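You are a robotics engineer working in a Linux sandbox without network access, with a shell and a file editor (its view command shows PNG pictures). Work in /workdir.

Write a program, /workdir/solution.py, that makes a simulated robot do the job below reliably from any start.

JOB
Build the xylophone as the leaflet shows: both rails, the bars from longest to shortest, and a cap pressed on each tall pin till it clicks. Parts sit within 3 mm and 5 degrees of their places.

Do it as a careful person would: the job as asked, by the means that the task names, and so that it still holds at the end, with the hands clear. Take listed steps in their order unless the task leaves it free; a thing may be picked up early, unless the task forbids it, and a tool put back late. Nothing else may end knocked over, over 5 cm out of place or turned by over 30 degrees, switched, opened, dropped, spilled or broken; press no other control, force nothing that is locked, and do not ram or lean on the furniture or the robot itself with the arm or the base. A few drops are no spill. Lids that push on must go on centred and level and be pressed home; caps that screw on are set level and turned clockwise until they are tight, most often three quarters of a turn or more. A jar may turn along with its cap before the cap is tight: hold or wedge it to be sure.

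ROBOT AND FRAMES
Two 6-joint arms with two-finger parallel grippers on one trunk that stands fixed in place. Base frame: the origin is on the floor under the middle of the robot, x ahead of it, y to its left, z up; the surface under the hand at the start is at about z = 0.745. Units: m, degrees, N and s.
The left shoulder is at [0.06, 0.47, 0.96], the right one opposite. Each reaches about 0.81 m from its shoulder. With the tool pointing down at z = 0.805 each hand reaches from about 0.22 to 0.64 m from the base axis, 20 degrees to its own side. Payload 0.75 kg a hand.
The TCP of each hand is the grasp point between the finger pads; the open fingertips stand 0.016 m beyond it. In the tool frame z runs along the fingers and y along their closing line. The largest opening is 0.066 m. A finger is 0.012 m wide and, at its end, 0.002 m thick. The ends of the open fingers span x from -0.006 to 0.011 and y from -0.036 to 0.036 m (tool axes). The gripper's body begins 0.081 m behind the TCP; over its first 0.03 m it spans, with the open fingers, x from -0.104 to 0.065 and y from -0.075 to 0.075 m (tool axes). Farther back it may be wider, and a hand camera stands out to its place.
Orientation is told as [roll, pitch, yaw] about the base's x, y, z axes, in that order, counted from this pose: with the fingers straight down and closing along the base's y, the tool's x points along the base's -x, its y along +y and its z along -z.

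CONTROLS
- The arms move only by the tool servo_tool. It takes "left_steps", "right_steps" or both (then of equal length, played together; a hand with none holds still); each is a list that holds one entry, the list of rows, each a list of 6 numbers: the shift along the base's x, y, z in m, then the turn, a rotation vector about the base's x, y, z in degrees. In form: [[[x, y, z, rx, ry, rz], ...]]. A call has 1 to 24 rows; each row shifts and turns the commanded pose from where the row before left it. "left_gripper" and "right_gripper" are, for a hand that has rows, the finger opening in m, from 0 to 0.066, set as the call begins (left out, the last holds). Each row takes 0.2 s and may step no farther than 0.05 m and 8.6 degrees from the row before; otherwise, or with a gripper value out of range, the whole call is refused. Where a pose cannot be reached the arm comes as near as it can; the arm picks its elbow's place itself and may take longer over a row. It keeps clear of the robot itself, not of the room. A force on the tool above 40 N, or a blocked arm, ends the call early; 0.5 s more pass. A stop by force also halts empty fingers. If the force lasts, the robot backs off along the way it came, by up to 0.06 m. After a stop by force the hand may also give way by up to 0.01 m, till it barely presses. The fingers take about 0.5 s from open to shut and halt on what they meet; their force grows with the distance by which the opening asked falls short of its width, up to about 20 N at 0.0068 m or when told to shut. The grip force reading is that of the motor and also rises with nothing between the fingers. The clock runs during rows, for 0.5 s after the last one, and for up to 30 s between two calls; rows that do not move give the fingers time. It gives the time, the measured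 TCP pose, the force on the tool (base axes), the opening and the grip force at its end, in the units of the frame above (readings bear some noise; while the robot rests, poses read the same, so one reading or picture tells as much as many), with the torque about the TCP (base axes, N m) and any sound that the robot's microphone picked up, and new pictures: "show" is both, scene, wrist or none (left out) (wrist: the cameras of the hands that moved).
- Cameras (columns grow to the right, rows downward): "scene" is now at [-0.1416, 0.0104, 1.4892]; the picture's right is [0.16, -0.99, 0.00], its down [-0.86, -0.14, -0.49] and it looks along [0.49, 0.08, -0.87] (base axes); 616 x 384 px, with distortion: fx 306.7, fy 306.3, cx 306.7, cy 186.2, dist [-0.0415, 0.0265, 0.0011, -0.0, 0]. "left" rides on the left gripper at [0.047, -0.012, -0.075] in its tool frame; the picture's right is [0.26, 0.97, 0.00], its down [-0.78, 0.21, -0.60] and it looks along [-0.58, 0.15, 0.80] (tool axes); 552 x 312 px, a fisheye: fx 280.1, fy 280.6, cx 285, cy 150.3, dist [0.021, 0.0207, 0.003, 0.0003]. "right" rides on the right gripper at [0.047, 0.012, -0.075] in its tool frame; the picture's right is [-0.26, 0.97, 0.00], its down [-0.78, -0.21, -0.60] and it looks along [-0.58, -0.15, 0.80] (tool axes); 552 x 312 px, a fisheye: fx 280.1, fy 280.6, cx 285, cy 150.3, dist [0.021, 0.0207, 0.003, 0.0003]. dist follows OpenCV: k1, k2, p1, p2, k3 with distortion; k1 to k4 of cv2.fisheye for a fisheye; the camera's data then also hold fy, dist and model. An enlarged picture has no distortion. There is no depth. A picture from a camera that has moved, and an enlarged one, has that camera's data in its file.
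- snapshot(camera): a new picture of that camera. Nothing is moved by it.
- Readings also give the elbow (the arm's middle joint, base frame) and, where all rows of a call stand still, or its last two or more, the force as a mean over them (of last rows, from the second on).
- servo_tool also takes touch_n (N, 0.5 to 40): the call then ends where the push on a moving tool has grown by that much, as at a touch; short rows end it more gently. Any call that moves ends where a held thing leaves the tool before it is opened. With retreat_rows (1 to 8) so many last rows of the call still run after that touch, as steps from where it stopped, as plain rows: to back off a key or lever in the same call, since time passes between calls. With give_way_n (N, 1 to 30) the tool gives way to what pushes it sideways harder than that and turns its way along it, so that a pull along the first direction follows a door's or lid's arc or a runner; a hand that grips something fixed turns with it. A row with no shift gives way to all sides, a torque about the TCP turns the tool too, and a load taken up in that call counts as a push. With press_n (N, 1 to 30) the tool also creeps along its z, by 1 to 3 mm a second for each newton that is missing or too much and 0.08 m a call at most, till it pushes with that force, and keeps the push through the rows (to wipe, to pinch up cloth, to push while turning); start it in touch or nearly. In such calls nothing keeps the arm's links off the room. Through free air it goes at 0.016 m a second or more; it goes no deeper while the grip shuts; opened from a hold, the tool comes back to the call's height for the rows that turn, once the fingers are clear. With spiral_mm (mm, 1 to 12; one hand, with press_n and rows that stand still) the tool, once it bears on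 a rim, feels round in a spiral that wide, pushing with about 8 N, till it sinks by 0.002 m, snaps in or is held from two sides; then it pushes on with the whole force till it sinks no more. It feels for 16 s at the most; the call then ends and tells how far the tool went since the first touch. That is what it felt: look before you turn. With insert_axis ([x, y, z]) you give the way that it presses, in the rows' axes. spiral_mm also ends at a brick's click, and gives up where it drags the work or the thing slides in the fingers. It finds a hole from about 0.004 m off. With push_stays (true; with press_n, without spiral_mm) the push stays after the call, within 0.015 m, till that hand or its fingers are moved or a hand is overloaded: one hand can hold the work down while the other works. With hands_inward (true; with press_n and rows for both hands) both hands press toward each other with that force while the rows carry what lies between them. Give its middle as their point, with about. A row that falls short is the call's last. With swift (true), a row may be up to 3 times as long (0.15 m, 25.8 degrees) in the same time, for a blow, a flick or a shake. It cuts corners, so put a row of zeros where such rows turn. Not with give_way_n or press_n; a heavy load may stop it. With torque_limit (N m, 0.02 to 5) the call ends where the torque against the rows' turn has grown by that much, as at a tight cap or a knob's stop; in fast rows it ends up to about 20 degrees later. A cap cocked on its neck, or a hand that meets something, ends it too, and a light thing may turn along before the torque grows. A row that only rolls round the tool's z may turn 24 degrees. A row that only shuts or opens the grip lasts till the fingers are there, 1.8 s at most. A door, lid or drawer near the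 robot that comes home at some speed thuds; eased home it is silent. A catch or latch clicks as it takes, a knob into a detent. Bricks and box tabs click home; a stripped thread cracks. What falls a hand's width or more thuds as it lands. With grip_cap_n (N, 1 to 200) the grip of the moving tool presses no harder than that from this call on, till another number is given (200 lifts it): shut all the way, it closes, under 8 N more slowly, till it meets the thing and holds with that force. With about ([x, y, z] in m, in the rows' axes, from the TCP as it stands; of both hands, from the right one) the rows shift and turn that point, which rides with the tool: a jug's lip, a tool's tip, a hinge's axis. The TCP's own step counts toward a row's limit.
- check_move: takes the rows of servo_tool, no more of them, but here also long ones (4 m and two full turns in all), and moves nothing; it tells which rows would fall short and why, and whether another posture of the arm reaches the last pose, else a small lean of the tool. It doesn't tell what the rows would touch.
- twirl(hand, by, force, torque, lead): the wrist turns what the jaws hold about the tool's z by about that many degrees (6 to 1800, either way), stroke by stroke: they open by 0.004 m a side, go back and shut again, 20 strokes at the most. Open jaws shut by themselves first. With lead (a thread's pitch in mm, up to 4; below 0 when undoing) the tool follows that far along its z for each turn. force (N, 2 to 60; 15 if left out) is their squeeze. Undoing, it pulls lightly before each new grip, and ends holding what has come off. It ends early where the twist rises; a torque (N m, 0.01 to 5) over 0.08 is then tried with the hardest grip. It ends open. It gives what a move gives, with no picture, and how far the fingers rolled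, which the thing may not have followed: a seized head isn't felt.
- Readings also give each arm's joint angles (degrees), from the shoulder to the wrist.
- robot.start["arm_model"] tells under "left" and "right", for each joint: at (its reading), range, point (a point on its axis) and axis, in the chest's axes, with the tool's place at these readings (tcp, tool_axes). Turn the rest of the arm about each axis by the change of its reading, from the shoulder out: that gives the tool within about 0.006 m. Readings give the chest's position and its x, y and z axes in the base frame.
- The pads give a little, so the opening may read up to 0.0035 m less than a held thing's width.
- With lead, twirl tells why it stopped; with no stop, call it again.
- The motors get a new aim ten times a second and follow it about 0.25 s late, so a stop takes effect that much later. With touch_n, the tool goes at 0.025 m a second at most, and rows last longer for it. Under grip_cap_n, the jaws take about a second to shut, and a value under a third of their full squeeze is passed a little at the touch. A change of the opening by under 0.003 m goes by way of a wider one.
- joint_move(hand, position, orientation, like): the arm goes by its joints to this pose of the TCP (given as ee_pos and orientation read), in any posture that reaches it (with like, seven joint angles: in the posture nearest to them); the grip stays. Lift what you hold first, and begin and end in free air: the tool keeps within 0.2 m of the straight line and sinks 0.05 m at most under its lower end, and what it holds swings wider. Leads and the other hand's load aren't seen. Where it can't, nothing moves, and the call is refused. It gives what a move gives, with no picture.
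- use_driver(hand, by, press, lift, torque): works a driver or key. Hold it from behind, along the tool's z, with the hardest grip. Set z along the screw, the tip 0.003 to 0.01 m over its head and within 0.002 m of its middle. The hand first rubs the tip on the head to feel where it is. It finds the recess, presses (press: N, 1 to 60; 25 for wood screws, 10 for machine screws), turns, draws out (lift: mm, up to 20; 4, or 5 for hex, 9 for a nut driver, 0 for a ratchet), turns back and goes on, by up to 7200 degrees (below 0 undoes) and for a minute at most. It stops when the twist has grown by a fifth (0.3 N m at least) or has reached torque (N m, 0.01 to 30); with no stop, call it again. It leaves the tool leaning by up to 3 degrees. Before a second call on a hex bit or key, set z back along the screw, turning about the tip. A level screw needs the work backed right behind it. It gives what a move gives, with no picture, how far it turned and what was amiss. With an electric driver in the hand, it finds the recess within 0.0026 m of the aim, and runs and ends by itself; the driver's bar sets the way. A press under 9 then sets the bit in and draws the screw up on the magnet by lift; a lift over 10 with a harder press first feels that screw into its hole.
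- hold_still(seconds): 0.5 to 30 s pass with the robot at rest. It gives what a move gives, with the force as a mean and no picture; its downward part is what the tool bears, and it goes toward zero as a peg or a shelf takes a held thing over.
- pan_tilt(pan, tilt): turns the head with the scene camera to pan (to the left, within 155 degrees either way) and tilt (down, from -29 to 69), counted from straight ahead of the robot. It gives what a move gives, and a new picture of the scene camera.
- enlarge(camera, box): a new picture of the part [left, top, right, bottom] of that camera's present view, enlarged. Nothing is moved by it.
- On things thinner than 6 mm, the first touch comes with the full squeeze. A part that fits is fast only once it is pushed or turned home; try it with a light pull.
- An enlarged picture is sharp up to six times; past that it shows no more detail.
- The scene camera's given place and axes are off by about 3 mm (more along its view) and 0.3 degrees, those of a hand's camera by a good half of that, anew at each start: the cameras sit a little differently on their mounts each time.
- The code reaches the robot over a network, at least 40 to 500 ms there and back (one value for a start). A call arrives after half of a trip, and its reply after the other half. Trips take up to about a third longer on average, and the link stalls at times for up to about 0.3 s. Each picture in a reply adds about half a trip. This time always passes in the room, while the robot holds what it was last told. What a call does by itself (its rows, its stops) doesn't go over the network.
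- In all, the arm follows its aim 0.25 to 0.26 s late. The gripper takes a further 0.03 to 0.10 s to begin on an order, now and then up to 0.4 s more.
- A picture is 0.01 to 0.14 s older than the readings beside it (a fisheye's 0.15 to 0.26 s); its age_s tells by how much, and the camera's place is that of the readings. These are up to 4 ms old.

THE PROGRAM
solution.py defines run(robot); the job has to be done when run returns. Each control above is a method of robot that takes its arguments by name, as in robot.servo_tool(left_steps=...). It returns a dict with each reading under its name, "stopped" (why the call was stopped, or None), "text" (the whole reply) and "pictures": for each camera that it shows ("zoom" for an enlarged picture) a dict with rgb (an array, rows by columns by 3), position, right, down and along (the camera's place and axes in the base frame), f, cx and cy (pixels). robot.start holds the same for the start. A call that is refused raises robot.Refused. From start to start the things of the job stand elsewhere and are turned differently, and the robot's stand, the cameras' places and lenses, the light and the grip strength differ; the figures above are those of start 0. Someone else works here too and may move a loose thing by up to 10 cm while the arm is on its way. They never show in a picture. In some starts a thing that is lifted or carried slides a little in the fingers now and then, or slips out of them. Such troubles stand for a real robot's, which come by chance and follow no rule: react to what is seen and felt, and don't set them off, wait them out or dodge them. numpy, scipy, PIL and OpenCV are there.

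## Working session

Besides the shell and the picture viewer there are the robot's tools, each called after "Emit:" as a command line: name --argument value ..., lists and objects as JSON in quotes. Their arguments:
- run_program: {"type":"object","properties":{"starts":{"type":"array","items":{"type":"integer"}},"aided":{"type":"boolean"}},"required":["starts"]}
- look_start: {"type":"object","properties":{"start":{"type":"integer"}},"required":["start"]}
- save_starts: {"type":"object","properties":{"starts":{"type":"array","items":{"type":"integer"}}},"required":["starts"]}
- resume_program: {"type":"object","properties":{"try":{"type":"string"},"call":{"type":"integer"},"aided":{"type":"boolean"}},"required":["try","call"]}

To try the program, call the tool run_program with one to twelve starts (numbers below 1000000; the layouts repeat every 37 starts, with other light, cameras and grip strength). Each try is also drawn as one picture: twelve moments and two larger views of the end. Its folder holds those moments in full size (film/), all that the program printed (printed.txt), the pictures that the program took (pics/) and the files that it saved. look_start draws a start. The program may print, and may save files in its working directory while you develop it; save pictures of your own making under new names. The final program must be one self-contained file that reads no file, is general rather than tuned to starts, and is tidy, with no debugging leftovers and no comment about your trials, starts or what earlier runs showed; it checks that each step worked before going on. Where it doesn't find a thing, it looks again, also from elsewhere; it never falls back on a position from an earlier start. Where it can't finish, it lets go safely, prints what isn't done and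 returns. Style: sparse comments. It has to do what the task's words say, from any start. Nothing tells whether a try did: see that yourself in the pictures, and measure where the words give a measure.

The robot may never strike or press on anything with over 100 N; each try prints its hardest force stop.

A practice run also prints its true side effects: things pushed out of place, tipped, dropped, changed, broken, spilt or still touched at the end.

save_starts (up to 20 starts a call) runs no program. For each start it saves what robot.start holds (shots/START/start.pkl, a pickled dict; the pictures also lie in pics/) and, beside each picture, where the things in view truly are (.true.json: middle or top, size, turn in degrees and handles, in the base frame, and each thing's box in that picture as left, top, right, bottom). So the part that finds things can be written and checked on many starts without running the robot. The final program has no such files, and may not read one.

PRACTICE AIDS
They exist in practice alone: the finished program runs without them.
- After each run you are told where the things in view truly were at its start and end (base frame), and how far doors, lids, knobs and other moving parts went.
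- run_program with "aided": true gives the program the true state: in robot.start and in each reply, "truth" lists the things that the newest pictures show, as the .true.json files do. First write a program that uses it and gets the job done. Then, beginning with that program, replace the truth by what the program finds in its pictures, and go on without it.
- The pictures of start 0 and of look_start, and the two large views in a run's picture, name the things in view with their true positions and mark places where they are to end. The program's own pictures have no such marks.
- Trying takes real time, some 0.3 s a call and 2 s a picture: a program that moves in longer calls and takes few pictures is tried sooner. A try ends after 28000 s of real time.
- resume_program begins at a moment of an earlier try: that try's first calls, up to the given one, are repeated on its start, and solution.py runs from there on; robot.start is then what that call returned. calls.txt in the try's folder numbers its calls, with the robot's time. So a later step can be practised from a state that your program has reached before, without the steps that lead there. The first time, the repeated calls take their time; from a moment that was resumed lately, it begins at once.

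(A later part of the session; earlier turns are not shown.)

```bash
cd /workdir && cat /tmp/s34.py && cat src/g_plan.py
```

```text
exec(open('/workdir/exp/rep.py').read())
R=type('R',(),dict(start=pickle.load(open('/workdir/shots/0/start.pkl','rb'))))()
for s,cs in ((34,[5]),(28,[4,73])):
    run='/workdir/runs/045_start%d'%s; P,pans=calls(run); j=Job(R); tb=j.table
    for c in cs:
        v=stitch([pic(P[c+i]) for i in range(1,9)]); tb.gain=v.balance(tb.gain)
        if tb.mat is None: tb.first_look(v)
        v.T=shifted(v.told,tb.head_error); tb.look(v)
    print(s,tb.mat[:3,3],tb.mat_size,[fmt(c.T[:3,3]*1000) for c in tb.caps],[fmt(r.T[:3,3]*1000) if r.T is not None else None for r in tb.rails])
    if s==34: print('leaflet foot',v.on_plane(np.array([[812,130],[1236,137]])/.8,TABLE))
    for k in range(3):
        m=j.next_move(); print(m and (m.part.name,describe(m)))
        if m is None or m.seat is not None: break
        m.part.T=m.settled
    for a in j.arms: a.robot=None
    j.robot=None; pickle.dump(j,open('/tmp/j%d.pkl'%s,'wb'))


# ---------------------------------------------------------------- choosing grips

HOVER = 0.035
NEVER = 1e3
# Tool poses in the part's axes before and after the fingers have squared it up, its width, and the room it needs.
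GRIP = np.dtype([("open", float, (4, 4)), ("shut", float, (4, 4)), ("width", float), ("span", float), ("cost", float), ("fits", bool)])


class Move:
    """One carry: the arm, its grip on the part, and the part's poses before and after."""

    def __init__(self, arm, part, grip, gap, start, end, cost):
        self.arm, self.part, self.grip, self.gap = arm, part, grip, gap
        self.start, self.end, self.cost = start, end, cost
        self.seat = self.settled = None
        self.skewed = False


def grip_at(point, azimuth, lean, back=0.0):
    R = lean_rotation(azimuth, lean)
    return pose(point - R @ (PAD + EZ * back), R)


def view_cost(lean):
    """Leaning by about 30 degrees puts the hand's camera right over the fingertips."""
    return np.abs(lean - 30 * DEG) / (12 * DEG) + 2 * (lean < 0)


def grips(part, skewed):
    """The ways to hold a part; skewed ones serve only to fetch it from an awkward place."""
    out, pin = [], max(part.points[:, 2].max() - 0.009, 0.0275)
    if part.kind == "cap":
        ways = [(lean, 0, 0) for lean in np.r_[-42:45:3, 51:310:3]] + list(product(range(-42, 45, 7), (-2.5, 2.5), [0]))
        # Behind a step the fingertips reach past the cap, so that their flanks clear the edge.
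        ways += [(k * lean, k * aside, up) for k in (-1, 1) for lean in range(21, 40, 3) for aside, up in ((5, 2), (6.5, 2.5)) if skewed]
        for lean, aside, up in ways:
            G = grip_at(np.array([aside * MM, 0, CAP_H / 2 + up * MM]), 0, lean * DEG, (3.2 if lean < 45 else 2.2) * MM)
            cost = view_cost(lean * DEG) * (lean < 45) + abs(aside)
            out.append((G, G, 2 * CAP_R, 2 * CAP_R + 0.004 * skewed, cost, lean < 45 and not aside))
    elif part.toppled():
        for u, lean in product(PIN_U[3:5], np.r_[50:70:4, -66:-46:4] * DEG):
            G = grip_at(np.array([u, 0, pin]), np.pi / 2, lean)
            out.append((G, G, 4.5 * MM, 4.5 * MM, 0, False))
    else:
        rail = part.kind == "rail"
        sides = [(pose(), part.size[1])] if part.tilt() < 60 * DEG else []
        sides += [(pose(EZ * BAR_H / 2, rot(EX * a * DEG)), BAR_H) for a in (-90, 90) if not rail and part.tilt() > 30 * DEG]
        spots = np.arange(-0.156, 0.16, 0.013) if rail else np.arange(-5, 6) * min(0.069 * part.size[0], part.size[0] / 10 - 0.004)
        spots = np.r_[spots, np.array([-1, 1]) * (part.size[0] / 2 - 0.012 - 0.008 * skewed)]
        leans = [-35, 10, 28, 34, 39] if skewed else [-35, -20, 0, 10, 18, 25, 30, 34, 38, 41]
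        skews = product((0, -12, 12, -24, 24, -34, 34), (0, -8, 8)) if skewed else [(0, 0)]
        for (twist, roll), u, lean, extra in product(skews, spots, np.array(leans) * DEG, (0, 2.5 * MM, 4.5 * MM)):
            tip = np.array([u, 0, 2.5 * MM + extra])
            G = grip_at(tip + EZ * 4.8 * MM * (np.cos(lean) + abs(np.sin(lean))), 0, lean)
            fits = not skewed and (not rail or 0.085 < abs(u) < 0.12)
            lever = abs(u) / 0.1 if not rail else max(abs(u) - 0.1, 0) / 0.02
            cost = view_cost(lean) + lever + extra / 0.002 + abs(twist) / 4 + abs(roll) / 3
            aslant = turned(turned(G, EZ * twist * DEG, tip), EX * roll * DEG, tip)
            for side, width in sides:
                span = (width + 0.022 * abs(np.sin(twist * DEG))) / np.cos(twist * DEG)
                out.append((side @ aslant, side @ G, width, span, cost, fits and width > BAR_H))
        # With no room at its sides, a rail is taken by a pin.
        for u, lean, azimuth in product(PIN_U[3:5], (12, 24), (0, 90)) if rail and skewed else ():
            G = grip_at(np.array([u, 0, pin]), azimuth * DEG, lean * DEG)
            out.append((G, G, 4.5 * MM, 4.5 * MM, 9 + view_cost(lean * DEG) + azimuth / 45, False))
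    return np.array(out, GRIP)


def gripped(arm):
    """Where the held part is, by the joints' readings."""
    return arm.tool() @ arm.held


def approach(T):
    """The way up from a grip at T that keeps between the fingers."""
    return unit(EZ - T[2, 1] * T[:3, 1])


def from_deck(P):
    return np.hypot(np.maximum(P[..., 0] - DECK[0], 0), np.maximum(P[..., 2] - DECK[1], 0))


class Planner:
    """Finds the next carry for a part: to its seat if one grip serves there and here, else to a better spot."""

    def __init__(self, table, arms, part, skewed=False, later=False):
        self.table, self.arms, self.part, self.skewed = table, arms, part, skewed
        self.others = table.ground(part)
        self.finished = Ground(self.others.z, table.to_come())
        self.others = self.finished if later else self.others
        self.grips = grips(part, skewed)
        self.turns = np.array([flat([0, 0, 0], a) for a in np.arange(0, 360, 10 if part.kind == "cap" else 180) * DEG])
        self.here = self.picks(part.T, self.grips, Ground(self.others.z, [part]))

    def rate(self, arm, T, grips, state, ground, pin=None):
        """For each grip, with the part at T: the cost, the part's pose among its equal ones, and the opening."""
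        equal = T @ self.turns
        poses = equal[:, None] @ grips[state]
        cost = np.zeros(poses.shape[:2])
        for lift in (HOVER, 0):
            q = arm.joints(shifted(poses, EZ * lift))
            slack = np.minimum(q - LOW, HIGH - q) - SPARE
            cost += (ramp(slack, 7 * DEG, 0) ** 2).sum(-1) * 1.5 + NEVER * (slack.min(-1) < 0)
        if state == "shut":
            cost += 4 * ramp(q[..., 2], 50 * DEG, 28 * DEG) ** 2
        if self.part.kind == "cap":
            cost += NEVER * (np.abs(poses[..., 2, 1]) > 0.1) + (poses[..., 2, 0] < 0) * 0.5
        if pin is not None:
            cost += np.linalg.norm((poses[..., :3, :3] @ PAD + poses[..., :3, 3] - pin)[..., :2], axis=-1) / 0.015
        cost += 8 * ramp(from_deck(poses[..., :3, 3] - HAND * poses[..., :3, 2]), 0.1, 0.07) + 4 * ramp(q[..., 2], 146 * DEG, 155 * DEG)
        for M, weight in arm.mishaps:
            turn = 3 - (poses[..., :3, :3] * M[:3, :3]).sum((-1, -2))
            cost += weight * np.exp(-((poses[..., :2, 3] - M[:2, 3]) ** 2).sum(-1) / 0.04 ** 2 - turn / 0.15)
        good = (cost < NEVER) & (poses[..., 2, 2] < -0.6)
        gaps = np.broadcast_to(grips["span" if state == "open" else "width"], cost.shape) + 0.005
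        fingers = finger_points(0)
        apart = np.sign(fingers[:, 1:2].reshape(2, -1).mean(1)).repeat(len(fingers) // 2)[:, None] * EY / 2
        # Away from their tips the fingers' place is less certain.
        stout = fingers + np.sign(fingers - PAD) * [0.1, 0.1, 0] * (PAD[2] - fingers[:, 2:]).clip(0)
        hand = spread(poses[good], BODY)
        body = ground.room(hand, 0.006)
        tests = (fingers, 0, 0), (fingers, 0, 0.002), (stout, 0, 0.004), (stout, 0.007, 0.002)
        bare, tight, roomy, wide = (self.others.room(spread(poses[good], P + apart * (gaps[good] + extra)[:, None, None]), near) > 0.5 * MM
                                    for P, extra, near in tests)
        cost[good] += NEVER * ((body < 0.003) | ~bare) + 3 * ramp(body, 0.012, 0.003) + 7 * ~tight + 1.5 * ~roomy + 1.5 * ~wide
        cost[good] += 3 * ramp(from_deck(hand).min(-1), 0.022, 0.005)
        cost[~good] = NEVER
        gaps[good] += 0.007 * wide
        best, each = cost.argmin(0), np.arange(len(grips))
        return cost[best, each], equal[best], gaps[best, each]

    def picks(self, T, grips, ground):
        """For each arm the cheapest grips on the part at T, with their costs, poses and openings."""
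        out = {}
        for arm in self.arms:
            cost, starts, gaps = self.rate(arm, T, grips, "open", ground)
            cost = cost + grips["cost"]
            keep = [k for k in np.argsort(cost)[:250] if cost[k] < NEVER]
            if keep:
                out[arm] = grips[keep], cost[keep], starts[keep], gaps[keep]
        return out

    def carry(self, T, picks, fit):
        """The cheapest move that leaves the part at T."""
        moves, pin = [], None
        if fit and self.part.kind == "bar":
            pin = min(apply(T, np.outer([-1, 1], EX) * 0.277 * self.part.size[0]), key=lambda p: apply(inv(self.table.base.T), p)[0])
        for arm, (grips, cost, starts, gaps) in picks.items():
            there, ends, _ = self.rate(arm, T, grips, "shut", self.others, pin)
            total = cost + there + NEVER * (fit & ~grips["fits"])
            k = total.argmin()
            moves.append(Move(arm, self.part, grips[k], gaps[k], starts[k], ends[k], total[k]))
        return min((move for move in moves if move.cost < NEVER), key=lambda move: move.cost, default=None)

    def to_seat(self, seats, picks):
        moves = []
        for seat in seats:
            move = self.carry(self.table.base.T @ seat, picks, True)
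            if move:
                move.seat = inv(self.table.base.T) @ move.end
                moves.append(move)
        return min(moves, key=lambda move: move.cost, default=None)

    def spots(self, R):
        """Free level places for the part turned like R, those in front of the base first."""
        table = self.table
        x, y = np.meshgrid(np.arange(-0.15, 0.151, 0.02), np.arange(-0.36, 0.361, 0.03))
        at = apply(table.mat, np.c_[x.ravel(), y.ravel(), 0 * x.ravel()])
        far = np.linalg.norm((at - apply(table.base.T, -0.15 * EX)) * [1, 0.7, 0], axis=1)
        body, same = self.part.body @ R.T, np.linalg.norm(at - self.part.middle(), axis=1) < 0.04
        whole = (body if self.part.kind == "cap" else self.part.points @ R.T) - body.mean(0)
        if self.part.kind != "cap":
            far += 0.06 * ((self.finished.height(at[:, None] + whole, 0.022).max(1) > MAT + MM) | (same & self.part.toppled()))
        elif self.skewed or R[2, 2] < 0.5:
            # To stand a cap up, a hand needs room all round it, well within its reach.
            far += 0.12 * ((self.finished.height(at, 0.056) > MAT + MM) | (np.abs(at[:, 1]) < 0.08) | same)
        at = at[np.argsort(far)]
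        high = self.finished.height(at[:, None] + whole, 0.024 if self.part.kind == "cap" else 0.012).max(1)
        low = self.others.height(at[:, None] + 0.7 * (body - body.mean(0)), 0).min(1)
        level = (high - low < MM) & (np.abs(low - MAT) < MM)
        return [pose(np.r_[p[:2] - body.mean(0)[:2], z - body[:, 2].min() + MM], R) for p, z in zip(at[level], high[level])]

    def stances(self):
        """Turns in which to let the part go and those that it then falls into, the most wanted first."""
        part = self.part
        if part.kind == "cap":
            wanted = [(0, 0)] if part.tilt() < 45 * DEG else [(20, 0)] if part.tilt() < 135 * DEG else [(110, 90)]
            return [(rot(EZ * yaw) @ rot(EY * a * DEG), rot(EZ * yaw) @ rot(EY * b * DEG))
                    for a, b in wanted for yaw in np.arange(0, 360, 30 if a else 360) * DEG]
        if part.kind == "rail":
            tilts = (-22, 22) if part.toppled() else (0,)
        else:
            tilts = (0, -48, 48) if part.tilt() > 30 * DEG else (0,)
        return [(rot(EZ * yaw) @ rot(EX * a * DEG), rot(EZ * yaw)) for a in tilts for yaw in np.arange(0, 180, 15) * DEG]

    def to_spot(self, seats):
        """A move to a free spot: best one from which the part can be fitted, else one that turns it or brings it in."""
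        part, found, middle = self.part, [], apply(self.table.base.T, -0.15 * EX)
        upright = Part(part.kind, part.name, part.shapes, part.size, pose())
        square = grips(upright, False)
        places = [(rank, T, R) for loose, R in self.stances() for rank, T in list(enumerate(self.spots(loose)))[:90:3]]
        for rank, T, R in sorted(places, key=lambda place: place[0]):
            if not self.here or len(found) > 40 or (rank > 8 and any(move.cost < 50 for move in found)):
                break
            move = self.carry(T, self.here, False)
            if not move:
                continue
            centre = apply(T, EZ * part.size[2] / 2)
            level = self.others.height(centre, 0) - (part.body @ R.T)[:, 2].min()
            move.settled = pose([*centre[:2] - R[:2, 2] * part.size[2] / 2, level], R)
            after = R[2, 2] > 0.9 and self.to_seat(seats, self.picks(move.settled, square, self.others))
            far, was = (np.linalg.norm((p - middle)[:2]) for p in (centre, part.middle()))
            move.cost += (after.cost if after else 100) + 20 * far + 4 * (T[2, 2] < 0.8)
            if after or far < was - 0.05 or R[2, 2] > part.T[2, 2] + 0.05:
                found.append(move)
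        return min(found, key=lambda move: move.cost, default=None)

    def least(self):
        return min((cost[0] for _, cost, _, _ in self.here.values()), default=NEVER)

    def to_ground(self, arm):
        """The move that lays down what the arm holds, as level as it can."""
        G, T = inv(arm.held), gripped(arm)
        picks = {arm: (np.array([(G, G, arm.width, arm.width, 0, False)], GRIP), np.zeros(1), [T], [arm.gap])}
        for R in [loose for loose, _ in self.stances()] + [rot(EZ * yaw * DEG) @ T[:3, :3] for yaw in (0, 45, -45, 90, -90)]:
            for spot in self.spots(R)[:60:4]:
                move = self.carry(spot, picks, False)
                if move:
                    return move
        return None


def plan(table, arms, part, seats, park=False):
    """The next move for a part, to one of the seats unless it is only to be parked."""
    planner = Planner(table, arms, part)
    direct = None if park else planner.to_seat(seats, planner.here)
    if part.on is not None or (direct and direct.cost < 9):
        return direct
    staged = planner.to_spot(seats)
    square = direct if direct and not (staged and staged.cost + 3 < direct.cost) else staged
    if square and planner.least() < 7:
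        return square
    if part.kind == "cap" and part.tilt() > 0.1 and square is staged:
        square, part.T = None, pose(part.middle() - EZ * CAP_H / 2)
    rough = Planner(table, arms, part, skewed=True)
    move = (not square or rough.least() + 3 < planner.least()) and rough.to_spot(seats)
    if move:
        move.skewed = True
    return move or square


def in_the_way(table, arms, part):
    """Whether a loose part lies on the base, or where the finished kit would bar the way to it."""
    kit, body = Ground(table.floor * 0, [table.base] + table.to_come()), apply(part.T, part.body)
    behind = part.kind == "cap" and apply(inv(table.base.T), part.middle())[0] > 0.05
    if kit.height(body, 0.07 if behind else 0.004).any():
        return True
    return kit.height(body, 0.08).any() and Planner(table, arms, part, later=True).least() > max(7, Planner(table, arms, part).least() + 2)


def seat_in_reach(table, arms, part):
    """Whether an arm reaches the part's seat with a little to spare."""
    planner = Planner(table, arms, part)
    usual = grips(Part(part.kind, part.name, part.shapes, part.size, pose()), False)
    return bool(planner.picks(shifted(table.base.T @ table.seats[part], 0.01 * EX), usual[usual["fits"]], planner.others))
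```

```bash
cd /workdir && cat src/h_job.py | sed -n 1,420p
```

```text
# ---------------------------------------------------------------- looking with a hand's camera

def held_cover(arm):
    return [apply(inv(arm.eye) @ arm.held, V) for _, V in arm.part.shapes] if arm.part else []


def orient(table, arm, view, coarse=False):
    """Corrects the arm's readings by how the known things lie in its picture."""
    F = pose(view.on_plane([view.w / 2, view.h * 0.4], MAT))
    shapes, C, cover = moved(inv(F), table.scenery(arm.part)), inv(view.T) @ F, held_cover(arm)
    if coarse:
        C = aim(view, C, shapes, 12 * DEG, np.array([0, -2.5, 2.5, -5, 5]) * DEG, cover)
    fit = fit_pose(view, C, shapes, spans(10, 3.5), (14, 10, 7, 5, 3, 2), cover)
    e = offset(view.T @ fit.C, F) * U  #DBG
    ok = fit.good(0.5, 60) and arm.learn(view, fit, F, spans([1.2, 1.2, 0.3], [0.1, 0.1, 0.4]))
    say("orient", fit.share, fit.count, e, ok, *([arm.error[:6] / DEG, arm.error[6:] / MM] if coarse else []))  #DBG
    if coarse or not ok: draw(view, "orient", (view.T @ fit.C, shapes, cover))  #DBG
    return ok


def plain(part, fit):
    """Whether the fit shows the marks that make it that part."""
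    if part.kind == "rail":
        return (fit.kinds.get("green", 0) > 0.45 and fit.good(0.45)) or fit.good(0.7)
    return fit.good(0.55, 12) and (fit.kinds.get("hole", 1) > 0.25 or fit.kinds["red"] > 0.88)


def see_held(arm, view):
    """Finds how the part sits in the fingers, also if it has slid."""
    part = arm.part
    about = apply(inv(arm.held), PAD)
    sigma = spans([2, 2, 0.4], 0.5) if part.kind == "cap" else spans([3, 1, 3], [2, 5, 2])
    fit = locate(view, gripped(arm), part.shapes, about, sigma, 3 * MM)
    if part.kind == "cap":
        say("held", fit.share, fit.count, fit.rms, fit.kinds, offset(gripped(arm) @ pose(about), fit.T @ pose(about)) * U, "gap", arm.gap / MM)  #DBG
        if not fit.good(0.5, 12):
            fit = max(fit, locate(view, gripped(arm), part.shapes, about, 2 * sigma, 6 * MM), key=Fit.worth)
        arm.held = inv(arm.tool()) @ fit.T if fit.good(0.4, 12) else arm.held
        return
    if not plain(part, fit):
        slid = [arm.tool() @ turned(shifted(arm.held, shift), EY * tip * DEG, PAD)
                for shift in np.array([[0, 0, 0], [7, 0, 0], [-7, 0, 0], [0, 0, 5]]) * MM for tip in (0, -10, 10, -22, 22)]
        fit = max([fit] + [locate(view, T, part.shapes, about, 2 * sigma, 5 * MM) for T in slid], key=Fit.worth)
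        say("  searched for the held part")  #DBG
    say("held", fit.share, fit.count, fit.rms, fit.kinds, offset(gripped(arm) @ pose(about), fit.T @ pose(about)) * U, "gap", arm.gap / MM)  #DBG
    if not plain(part, fit):
        draw(view, "held?", (fit.T, part.shapes))  #DBG
        raise Trouble(f"{part.name} is not seen in the fingers")
    arm.held = inv(arm.tool()) @ fit.T


def see_base(table, arm, view, B, slack, cover=()):
    """The base's pose near the hand, given that it is within about slack (mm) of B."""
    about = apply(inv(B), apply(arm.tool(), PAD)) * [1, 1, 0] + EZ * 0.04
    shapes, cover = table.assembly(), cover or held_cover(arm)
    fit = locate(view, B, shapes, about, spans([slack, slack, 2.5], [0.25, 0.25, 0.3 * slack]), 1.5 * slack * MM, cover)
    if slack > 4 or not fit.good(0.66):
        others = [locate(view, shifted(B, d), shapes, about, spans([6, 6, 3], [0.25, 0.25, 2]), 7 * MM, cover)
                  for d in ring(0, 0, 0, 0.009, 6)]
        best = max(others, key=Fit.worth)
        say("  base others", fit.worth(), best.worth())  #DBG
        fit = best if best.worth() > fit.worth() + 0.05 else fit
    say("base", fit.share, fit.count, fit.rms, fit.kinds, offset(B @ pose(about), fit.T @ pose(about)) * U)  #DBG
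    draw(view, "base", (fit.T, shapes, cover), *([(gripped(arm), arm.part.shapes)] if arm.part else []))  #DBG
    if not fit.good(0.45, 25):
        raise Trouble("the base is not where it was")
    return fit.T


def dark_lump(view, middle):
    """The pixel in the middle of the cap-sized dark patch that lies nearest to that point."""
    uv, k = view.project(middle), 4
    radius = CAP_R * view.f / np.linalg.norm(middle - view.T[:3, 3]) / k
    lum = cv2.resize(tints(view.img)[2], None, fx=1 / k, fy=1 / k, interpolation=cv2.INTER_AREA)
    free = cv2.resize((view.hidden == 0).astype(np.float32), lum.shape[::-1], interpolation=cv2.INTER_AREA)
    r = np.linalg.norm(np.indices((2 * int(2 * radius) + 1,) * 2) - int(2 * radius), axis=0) / radius
    means = []
    for zone in (r < 0.95, (r > 1.15) & (r < 1.5)):
        kernel = (zone / zone.sum()).astype(np.float32)
        share = cv2.filter2D(free, -1, kernel)
        means.append(np.where(share > 0.5, cv2.filter2D(lum * free, -1, kernel) / (share + 1e-6), np.nan))
    far = np.linalg.norm(np.moveaxis(np.indices(lum.shape), 0, -1)[..., ::-1] - uv / k, axis=2) / radius
    score = np.nan_to_num(means[1] - means[0]) * ramp(far, 7, 1)
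    return (np.array(np.unravel_index(score.argmax(), score.shape))[::-1] + 0.5) * k - 0.5


def see_cap(view, cap, T, ground):
    """Fits a cap near T, upright, on its side or upside down, and sets it on the ground there."""
    half = EZ * CAP_H / 2
    middle, fits = view.on_plane(dark_lump(view, apply(T, half)), apply(T, half)[2]), []
    for centre in np.vstack([middle, apply(T, half), middle + ring(0, 0, 0, 4.5 * MM, 6)]):
        for tilt, yaw in [(0, 0), (180, 0)] + [(90, yaw) for yaw in range(0, 360, 30)]:
            R = rot(EZ * yaw * DEG) @ rot(EY * tilt * DEG)
            fit = locate(view, pose(centre - R @ half, R), cap.shapes, half, spans(8, [12 if tilt == 90 else 0.1, 0.1, 0.1]), 2.5 * MM)
            if tilt != 90:
                face = [view.project(apply(fit.T, half) + half + ring(0, 0, 0, r * MM))[None] for r in (1, 4.5)]
                hole, rim = (np.median(tints(view.sample(view.img, uv))[2]) for uv in face)
                fit.doubt = float((rim - hole > 0.45) != (tilt == 180))
            fits.append(fit)
            if tilt != 90 and fit.worth() > 0.85:
                break
        fit = max(fits, key=Fit.worth)
        if fit.worth() > 0.7:
            break
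    seen = apply(fit.T, half)
    places = [view.on_plane(view.project(seen), level + CAP_H / 2) for level in LEVELS]
    place = min(places, key=lambda p: abs(p[2] - seen[2]) + 0.007 * (abs(ground.height(p, 0.004) + CAP_H / 2 - p[2]) > 0.003))
    if abs(place[2] - seen[2]) < 9 * MM:
        fit.T = shifted(fit.T, place - seen)
    say("  cap", np.sort([f.worth() * 100 for f in fits])[::-1][:4], "tilt", np.arccos(fit.T[2, 2].clip(-1, 1)) / DEG, "level", (place[2] - CAP_H / 2) / MM, (seen[2] - place[2]) / MM)  #DBG
    fit.T = pose(fit.T[:3, 3], swing(T[:3, 2], fit.T[:3, 2]) @ T[:3, :3])
    return fit


def see_fallen(table, view, B):
    """The middle of a loose cap on the kit, in the axes of its base at B: nothing else there is without colour. None if none shows."""
    C, kit = inv(view.T) @ B, np.zeros_like(view.hidden)
    view.paint(kit, apply(C, base_outline() * [1, 1, 0] + EZ * BASE_H))
    for kind, V in table.assembly()[1:]:
        view.paint(kit, apply(C, V + 0.25 * (V - V.mean(0)) * (kind == "black")), int(kind != "black"))
    rg, warm, lum = tints(view.img)
    grey = cv2.erode(kit & (view.hidden == 0) & (rg > -0.07), np.ones((9, 9))) & (np.abs(rg) < 0.06) & (warm < 0.07) & (lum < np.log(240))
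    count, _, stats, centres = cv2.connectedComponentsWithStats(cv2.morphologyEx(grey, cv2.MORPH_OPEN, np.ones((5, 5))))
    if count < 2:
        return None
    k = 1 + stats[1:, cv2.CC_STAT_AREA].argmax()
    for level, parts in ((PAD_TOP + BAR_H, table.bars), (RAIL_H, table.rails), (0, [])):
        middle = apply(inv(B), view.on_plane(centres[k], B[2, 3] + BASE_H + level + CAP_R))
        share = stats[k, cv2.CC_STAT_AREA] / np.pi / (CAP_R * view.f / apply(C, middle)[2]) ** 2
        if share > 1.1 or any(part.on is not None and abs(apply(inv(part.on), middle)[1]) < 12 * MM for part in parts):
            break
    say("  fallen", share, middle / MM)  #DBG
    return middle if share > 0.1 else None


def see_wood(view, part, T, head):
    """Fits a rail or bar near T; failing that, also rolled, and higher or lower along the head camera's line of sight."""
    middle = EZ * min(part.size[2], RAIL_H) / 2
    fit = locate(view, T, part.shapes, middle, spans([6, 5, 4], [4, 2, 4]), 5 * MM)
    sight = (head - T[:3, 3]) / (head - T[:3, 3])[2]
    rounds = (product([0], (0, -8, 8), (0, -20, 20, -40, 40)), product((-11, 0, 12, 24), (-5, 5), (0, -30, 30, -60, 60, 90)))
    for tries, enough in zip(rounds, (0.8 + (part.tilt() > 5 * DEG), 0.8 if part.sure else 0.96)):
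        if not (fit.good(enough) and plain(part, fit)):
            starts = [shifted(nudge(T @ pose(middle), [along * MM, 0, 0, roll * DEG, 0, 0]) @ pose(-middle), up * MM * sight)
                      for up, along, roll in tries]
            fits = [locate(view, start, part.shapes, middle, spans([8, 8, 4], [12, 4, 6]), 8 * MM) for start in starts]
            fit = max([fit] + fits, key=Fit.worth)
    if part.kind == "rail" and fit.kinds.get("hole", 1) < 0.4:
        # The pads repeat along a rail; only its holes tell the right place.
        fits = [locate(view, fit.T @ pose(k * PITCH * EX), part.shapes, middle, spans([6, 5, 4], [4, 2, 4]), 5 * MM)
                for k in (-3, -2, -1, 1, 2, 3)]
        fit = max([fit] + fits, key=lambda fit: fit.worth() + 0.3 * fit.kinds.get("hole", 0))
    if part.kind == "bar" and fit.T[2, 2] < -0.3:
        fit.T = fit.T @ pose(2 * middle, rot(EX * np.pi))
    return fit


def see_loose(table, arm, part, T):
    """The pose of a loose part that should lie at T under the hand."""
    view = arm.picture("wide")
    orient(table, arm, view)
    for other in table.loose():
        about = np.clip(apply(inv(other.T), apply(arm.tool(), PAD)), other.body.min(0), other.body.max(0))
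        if other is not part and other.kind != "cap" and np.linalg.norm((apply(other.T, about) - apply(arm.tool(), PAD))[:2]) < 0.06:
            fit = locate(view, other.T, other.shapes, about, spans([4, 4, 1], [2, 0.5, 1.5]), 7 * MM)
            say("  near", other.name, fit.share, fit.count, offset(other.T, fit.T) * U)  #DBG
            other.T = fit.T if fit.good(0.7, 40) else other.T
    if part.on_rail():
        view = arm.picture("middle")
        B = see_base(table, arm, view, table.base.T, 4)
        middle = see_fallen(table, view, B)
        if middle is not None:
            # Between two bars it can lie only midway.
            middle[1] = middle[1] if table.to_fit() else np.round(middle[1] / PITCH) * PITCH
            return pose(apply(B, middle - EZ * CAP_H / 2), T[:3, :3])
    if part.kind == "cap":
        close = arm.picture("close")
        view = close if close.inside(close.project(part.middle()), 90) else view
        keep("cap", view, T, arm)  #DBG
        fit = see_cap(view, part, T, table.ground(part))
    else:
        for bar in table.bars:
            if bar is not part and bar.T is not None:
                view.paint(view.backdrop, apply(inv(view.T) @ bar.T, bar.body))
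        fit = see_wood(view, part, T, table.head)
    say("sight", part.name, fit.share, fit.count, fit.rms, fit.kinds, offset(T, fit.T) * U)  #DBG
    draw(view, "sight " + part.name, (fit.T, part.shapes))  #DBG
    if part.kind == "cap" and table.capped(apply(fit.T, EZ * CAP_H / 2), part):
        table.ghosts.append(part.middle())
    elif plain(part, fit):
        return fit.T
    elif part.kind == "cap":
        # A finger may hide half of it: it gets a closer look, but the head camera is not believed there again.
        table.ghosts += [] if part.looks else [part.middle()]
        if fit.good(0.4, 8) and (not part.looks or np.linalg.norm(offset(T, fit.T)[:3]) < 3 * MM):
            return fit.T
    part.T = None
    raise Trouble(f"{part.name} is not where it was")


# ---------------------------------------------------------------- setting a part on its pins

class Seating:
    """Threads a held part onto its pins, the first of its holes before the second."""

    def __init__(self, table, move):
        self.table, self.arm, self.part, self.seat = table, move.arm, move.part, move.seat
        self.base = table.base.T
        if self.part.kind == "rail":
            self.holes = np.outer([1, -1], EX) * HOLE_U * np.sign(apply(inv(self.arm.held), PAD)[0])
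            self.rises = np.array([1, 1]) * (DOWEL_TOP - BASE_H)
        elif self.part.kind == "bar":
            self.holes = np.outer([-1, 1], EX) * BAR_HOLE[table.bars.index(self.part)] * np.sign(self.seat[0, 0])
            self.rises = np.array([PIN_TOP["walnut"], PIN_TOP["maple"]]) - PAD_TOP
        else:
            self.holes, self.rises = np.zeros((1, 3)), np.array([PIN_TOP["walnut"] - PAD_TOP - BAR_H])

    def place(self):
        return self.base @ self.seat

    def stance(self, first, second=None):
        """The tool's pose with the holes at these heights over their seats."""
        tip = 0 if second is None else (first - second) / (self.holes[1, 0] - self.holes[0, 0])
        return self.place() @ turned(pose(EZ * first), EY * tip, self.holes[0] + EZ * first) @ inv(self.arm.held)

    def misses(self):
        """Where each hole is from its seat."""
        return apply(inv(self.place()) @ gripped(self.arm), self.holes) - self.holes

    def look(self, slack):
        view = self.arm.picture("wide")
        if self.part.kind != "cap":
            see_held(self.arm, view)
        self.base = see_base(self.table, self.arm, view, self.base, slack)
        say("  misses", self.misses().ravel() / MM)  #DBG

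    def hover(self, height, within):
        arm = self.arm
        if arm.joints(self.stance(height))[2] < LOW[2]:
            raise Trouble(f"the seat of {self.part.name} is out of reach")
        miss = arm.settle(self.stance(height), apply(arm.held, self.holes[:1]), within, tries=3)
        say("  hover", miss / MM, self.misses().ravel() / MM)  #DBG
        if miss > 0.012:
            raise Trouble(f"the arm does not hold {self.part.name} over its seat")

    def threaded(self):
        """Which holes are over their pins."""
        misses = self.misses()
        return (misses[:, 2] < self.rises - 3 * MM) & (np.linalg.norm(misses[:, :2], axis=1) < 5 * MM)

    def thread(self):
        """Lowers the first hole over its pin; where it hangs on the tip, stirs it there, then lets the robot feel for the hole."""
        arm, top = self.arm, self.rises[0]
        arm.line(self.stance(top - 7 * MM), step=2 * MM, loaded=True)
        say("  thread", self.misses().ravel() / MM)  #DBG
        if self.threaded()[0]:
            return None if self.part.kind == "cap" else self.look(2)
        T = self.stance(top - MM)
        stir = np.vstack([np.zeros((2, 3)), ring(0, 0, 0, 1.1 * MM, 6), ring(0, 0, 0, 2 * MM, 9), np.zeros((2, 3))])
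        arm.drive([arm.joints(shifted(T, d)) for d in stir], loaded=True, load=arm.bearing(3.5))
        say("  stir", self.misses().ravel() / MM, arm.force)  #DBG
        *aside, height = self.misses()[0]
        if height > top - 3 * MM and np.hypot(*aside) < 4 * MM:
            arm.feel(3.5 if self.part.kind == "cap" else 5)
            say("  felt", self.misses().ravel() / MM, arm.force)  #DBG
        if not (self.part.kind == "cap" and arm.clicked):
            self.look(5)

    def sway(self, reach):
        """Swings the second hole to and fro about the first while tipping it down."""
        arm, high = self.arm, self.misses()[:, 2]
        pivot, length = apply(self.place(), self.holes[0]), 2 * abs(self.holes[0, 0])
        swings = np.interp(np.arange(14), [0, 3, 9, 12], [0, 1, -1, 0]) if reach else np.zeros(5)
        ends = np.array([3 * MM, self.rises[1] - (11 if reach else 7) * MM])
        heights = np.linspace(high - 2 * MM, np.minimum(ends, high), len(swings))
        path = [turned(self.stance(*h), EZ * t * reach / length, pivot) for t, h in zip(swings, heights)]
        arm.drive([arm.joints(P) for P in path], loaded=True)
        say("  sway", reach / MM, self.misses().ravel() / MM)  #DBG

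    def back_off(self):
        for loaded in (True, False, False, False):
            if loaded or self.misses()[:, 2].min() < self.rises[0] + 2 * MM:
                self.arm.line(self.stance(self.rises[0] + 8 * MM), step=4 * MM, loaded=loaded)
        self.arm.drive([self.arm.q])

    def lower(self):
        """With the first hole threaded, gets the second onto its pin and the part down."""
        reaches, pushes = [2.5 * MM, 4 * MM, 5.5 * MM], 0
        while self.threaded()[0] and self.misses()[:, 2].max() > 3 * MM and pushes < 2:
            if self.threaded()[1]:
                self.arm.line(self.stance(-pushes * 2 * MM), step=2.5 * MM, loaded=True)
                pushes += 1
            elif self.misses()[1, 2] > self.rises[1] + 1.5 * MM and len(reaches) == 3:
                self.sway(0)
                reaches.append(reaches[-1])
            elif reaches:
                self.sway(reaches.pop(0))
            else:
                break
            self.look(2)
        return np.all(self.threaded() & (self.misses()[:, 2] < self.rises - 5 * MM))

    def two_holes(self):
        for _ in range(4):
            self.hover(self.rises[0] + 6 * MM, 1.5 * MM)
            self.look(2)
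            self.hover(self.rises[0] + 4 * MM, 0.9 * MM)
            self.thread()
            if self.lower():
                return
            if self.arm.joints(self.stance(self.rises[0]))[2] < 28 * DEG:
                raise Trouble(f"{self.part.name} has slid in the fingers too far for the arm's reach")
            self.back_off()
        for bar in self.table.loose():
            bar.T = None if bar.kind == "bar" and bar is not self.part else bar.T
        raise Trouble(f"{self.part.name} does not go onto its pins")

    def check(self):
        """Looks at a rail or bar after it has been let go; it counts as fitted if it lies in its seat."""
        arm, part = self.arm, self.part
        view = arm.picture("wide")
        self.base = see_base(self.table, arm, view, self.base, 2, [apply(inv(view.T) @ self.place(), part.shapes[0][1])])
        starts = [self.stance(*heights) @ arm.held for heights in ([0], self.rises[:1] * 0.7, [0, self.rises[1]], [self.rises[0], 0])]
        fit = max((locate(view, T, part.shapes, self.holes[0], spans(3, 3), 4 * MM) for T in starts), key=Fit.worth)
        off = np.abs(apply(inv(self.place()) @ fit.T, self.holes) - self.holes)
        say("check", fit.share, fit.count, fit.kinds, off.ravel() / MM)  #DBG
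        draw(view, "check", (fit.T, part.shapes))  #DBG
        if not (plain(part, fit) or fit.good(0.4, 100)):
            part.T = None
            raise Trouble(f"{part.name} is not seen in its seat")
        part.T = fit.T
        if off.max() < 5 * MM:
            near = inv(self.base) @ fit.T
            part.on = flat([*near[:2, 3], self.seat[2, 3]], heading(near[:3, 0])) if part.kind == "bar" else self.seat

    def beside(self):
        """The tool's pose from which its camera sees the pin past the cap."""
        T = self.stance(self.rises[0] + 5 * MM)
        return shifted(T, 0.014 * unit(T[:3, 0] * [1, 1, 0]))

    def see_pin(self):
        arm, view = self.arm, self.arm.picture("close")
        see_held(arm, view)
        R = (inv(self.base) @ gripped(arm))[:3, :3]
        self.seat = pose(self.seat[:3, 3], swing(R[:, 2], EZ) @ R)
        fit = locate(view, self.place(), [("brass", pin_tip())], 0.005 * EZ, spans([2, 2, 0.1], 0.1), 2 * MM, held_cover(arm))
        say("  pin", fit.share, fit.count, fit.rms, offset(self.place(), fit.T) * U)  #DBG
        draw(view, "pin", (fit.T, [("brass", pin_tip())]), (gripped(arm), self.part.shapes))  #DBG
        keep("pin", view, self.place(), arm)  #DBG
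        if fit.good(0.5, 8):
            self.base = shifted(self.base, fit.T[:3, 3] - self.place()[:3, 3])

    def press(self):
        """Pushes harder and harder till the cap clicks, then eases off so that the hand will not sink as it opens."""
        arm = self.arm
        for force in (10, 14, 18, 22, 26):
            if not arm.clicked:
                arm.drive([arm.joints(self.stance(0))] * 2, loaded=True, load=arm.bearing(force))
                say("  press", force, self.misses().ravel() / MM, arm.force)  #DBG
        arm.drive([arm.q] * 2, loaded=True, load=arm.bearing(-2))

    def push_home(self):
        """Presses a cap that was found on its pin; one that is home already does not click again."""
        T = gripped(self.arm)
        self.seat = pose(self.seat[:3, 3], (inv(self.base) @ T)[:3, :3])
        self.base = shifted(self.base, (T - self.place())[:3, 3] * [1, 1, 0])
        self.press()

    def one_hole(self):
        arm, rise = self.arm, self.rises[0]
        for _ in range(4):
            self.see_pin()
            self.hover(rise + 4 * MM, 0.9 * MM)
            self.hover(rise + 3 * MM, 0.7 * MM)
            self.thread()
            arm.clicked &= self.misses()[0, 2] < rise
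            if self.threaded()[0] or arm.clicked:
                self.press()
                if arm.clicked:
                    return
                draw(arm.picture("close"), "no click", (gripped(arm), self.part.shapes))  #DBG
                self.back_off()
                break
            self.back_off()
            arm.line(self.beside())
            self.look(2)
        raise Trouble("a cap does not click onto its pin")


# ---------------------------------------------------------------- the job

class Job:
    def __init__(self, robot):
        self.robot, self.table = robot, Table()
        self.arms = [Arm(robot, "left"), Arm(robot, "right")]
        self.out, self.calibrated = list(self.arms), []
        self.cleared, self.uncovered = set(), []
        self.last = self.lost = self.fallen = None
        self.pulls = self.searches = 0

    def drive_to(self, arm, T, gap=None):
        for attempt in range(5):
            way = route(arm, T, self.table.ground(arm.part))
            if way is not None and arm.drive(way, gap=gap):
                say("travel", arm.name, len(way), offset(arm.tool(), T) * U)  #DBG
                return
            say("  no route" if way is None else "  cut short")  #DBG
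            above = pose([0.42, 0.2 * arm.side, 0.92], lean_rotation(-40 * DEG * arm.side, 15 * DEG))
            way = way is None and attempt % 2 and route(arm, above, self.table.ground(arm.part))
            if way:
                arm.drive(way)
            else:
                # Up and toward the middle of the reach; next to the robot's body only a long step is accepted.
                here = arm.tool()[:3, 3]
                aside = EX if here[0] < 0.35 else unit((arm.shoulder - here) * [1, 1, 0]) * (arm.q[2] < 60 * DEG)
                arm.line(shifted(arm.tool(), 0.02 * (EZ + aside)), step=0.03 if attempt else 0.007)
        arm.mishaps.append((T, 20))
        raise Trouble(f"the {arm.name} arm does not get there")
```

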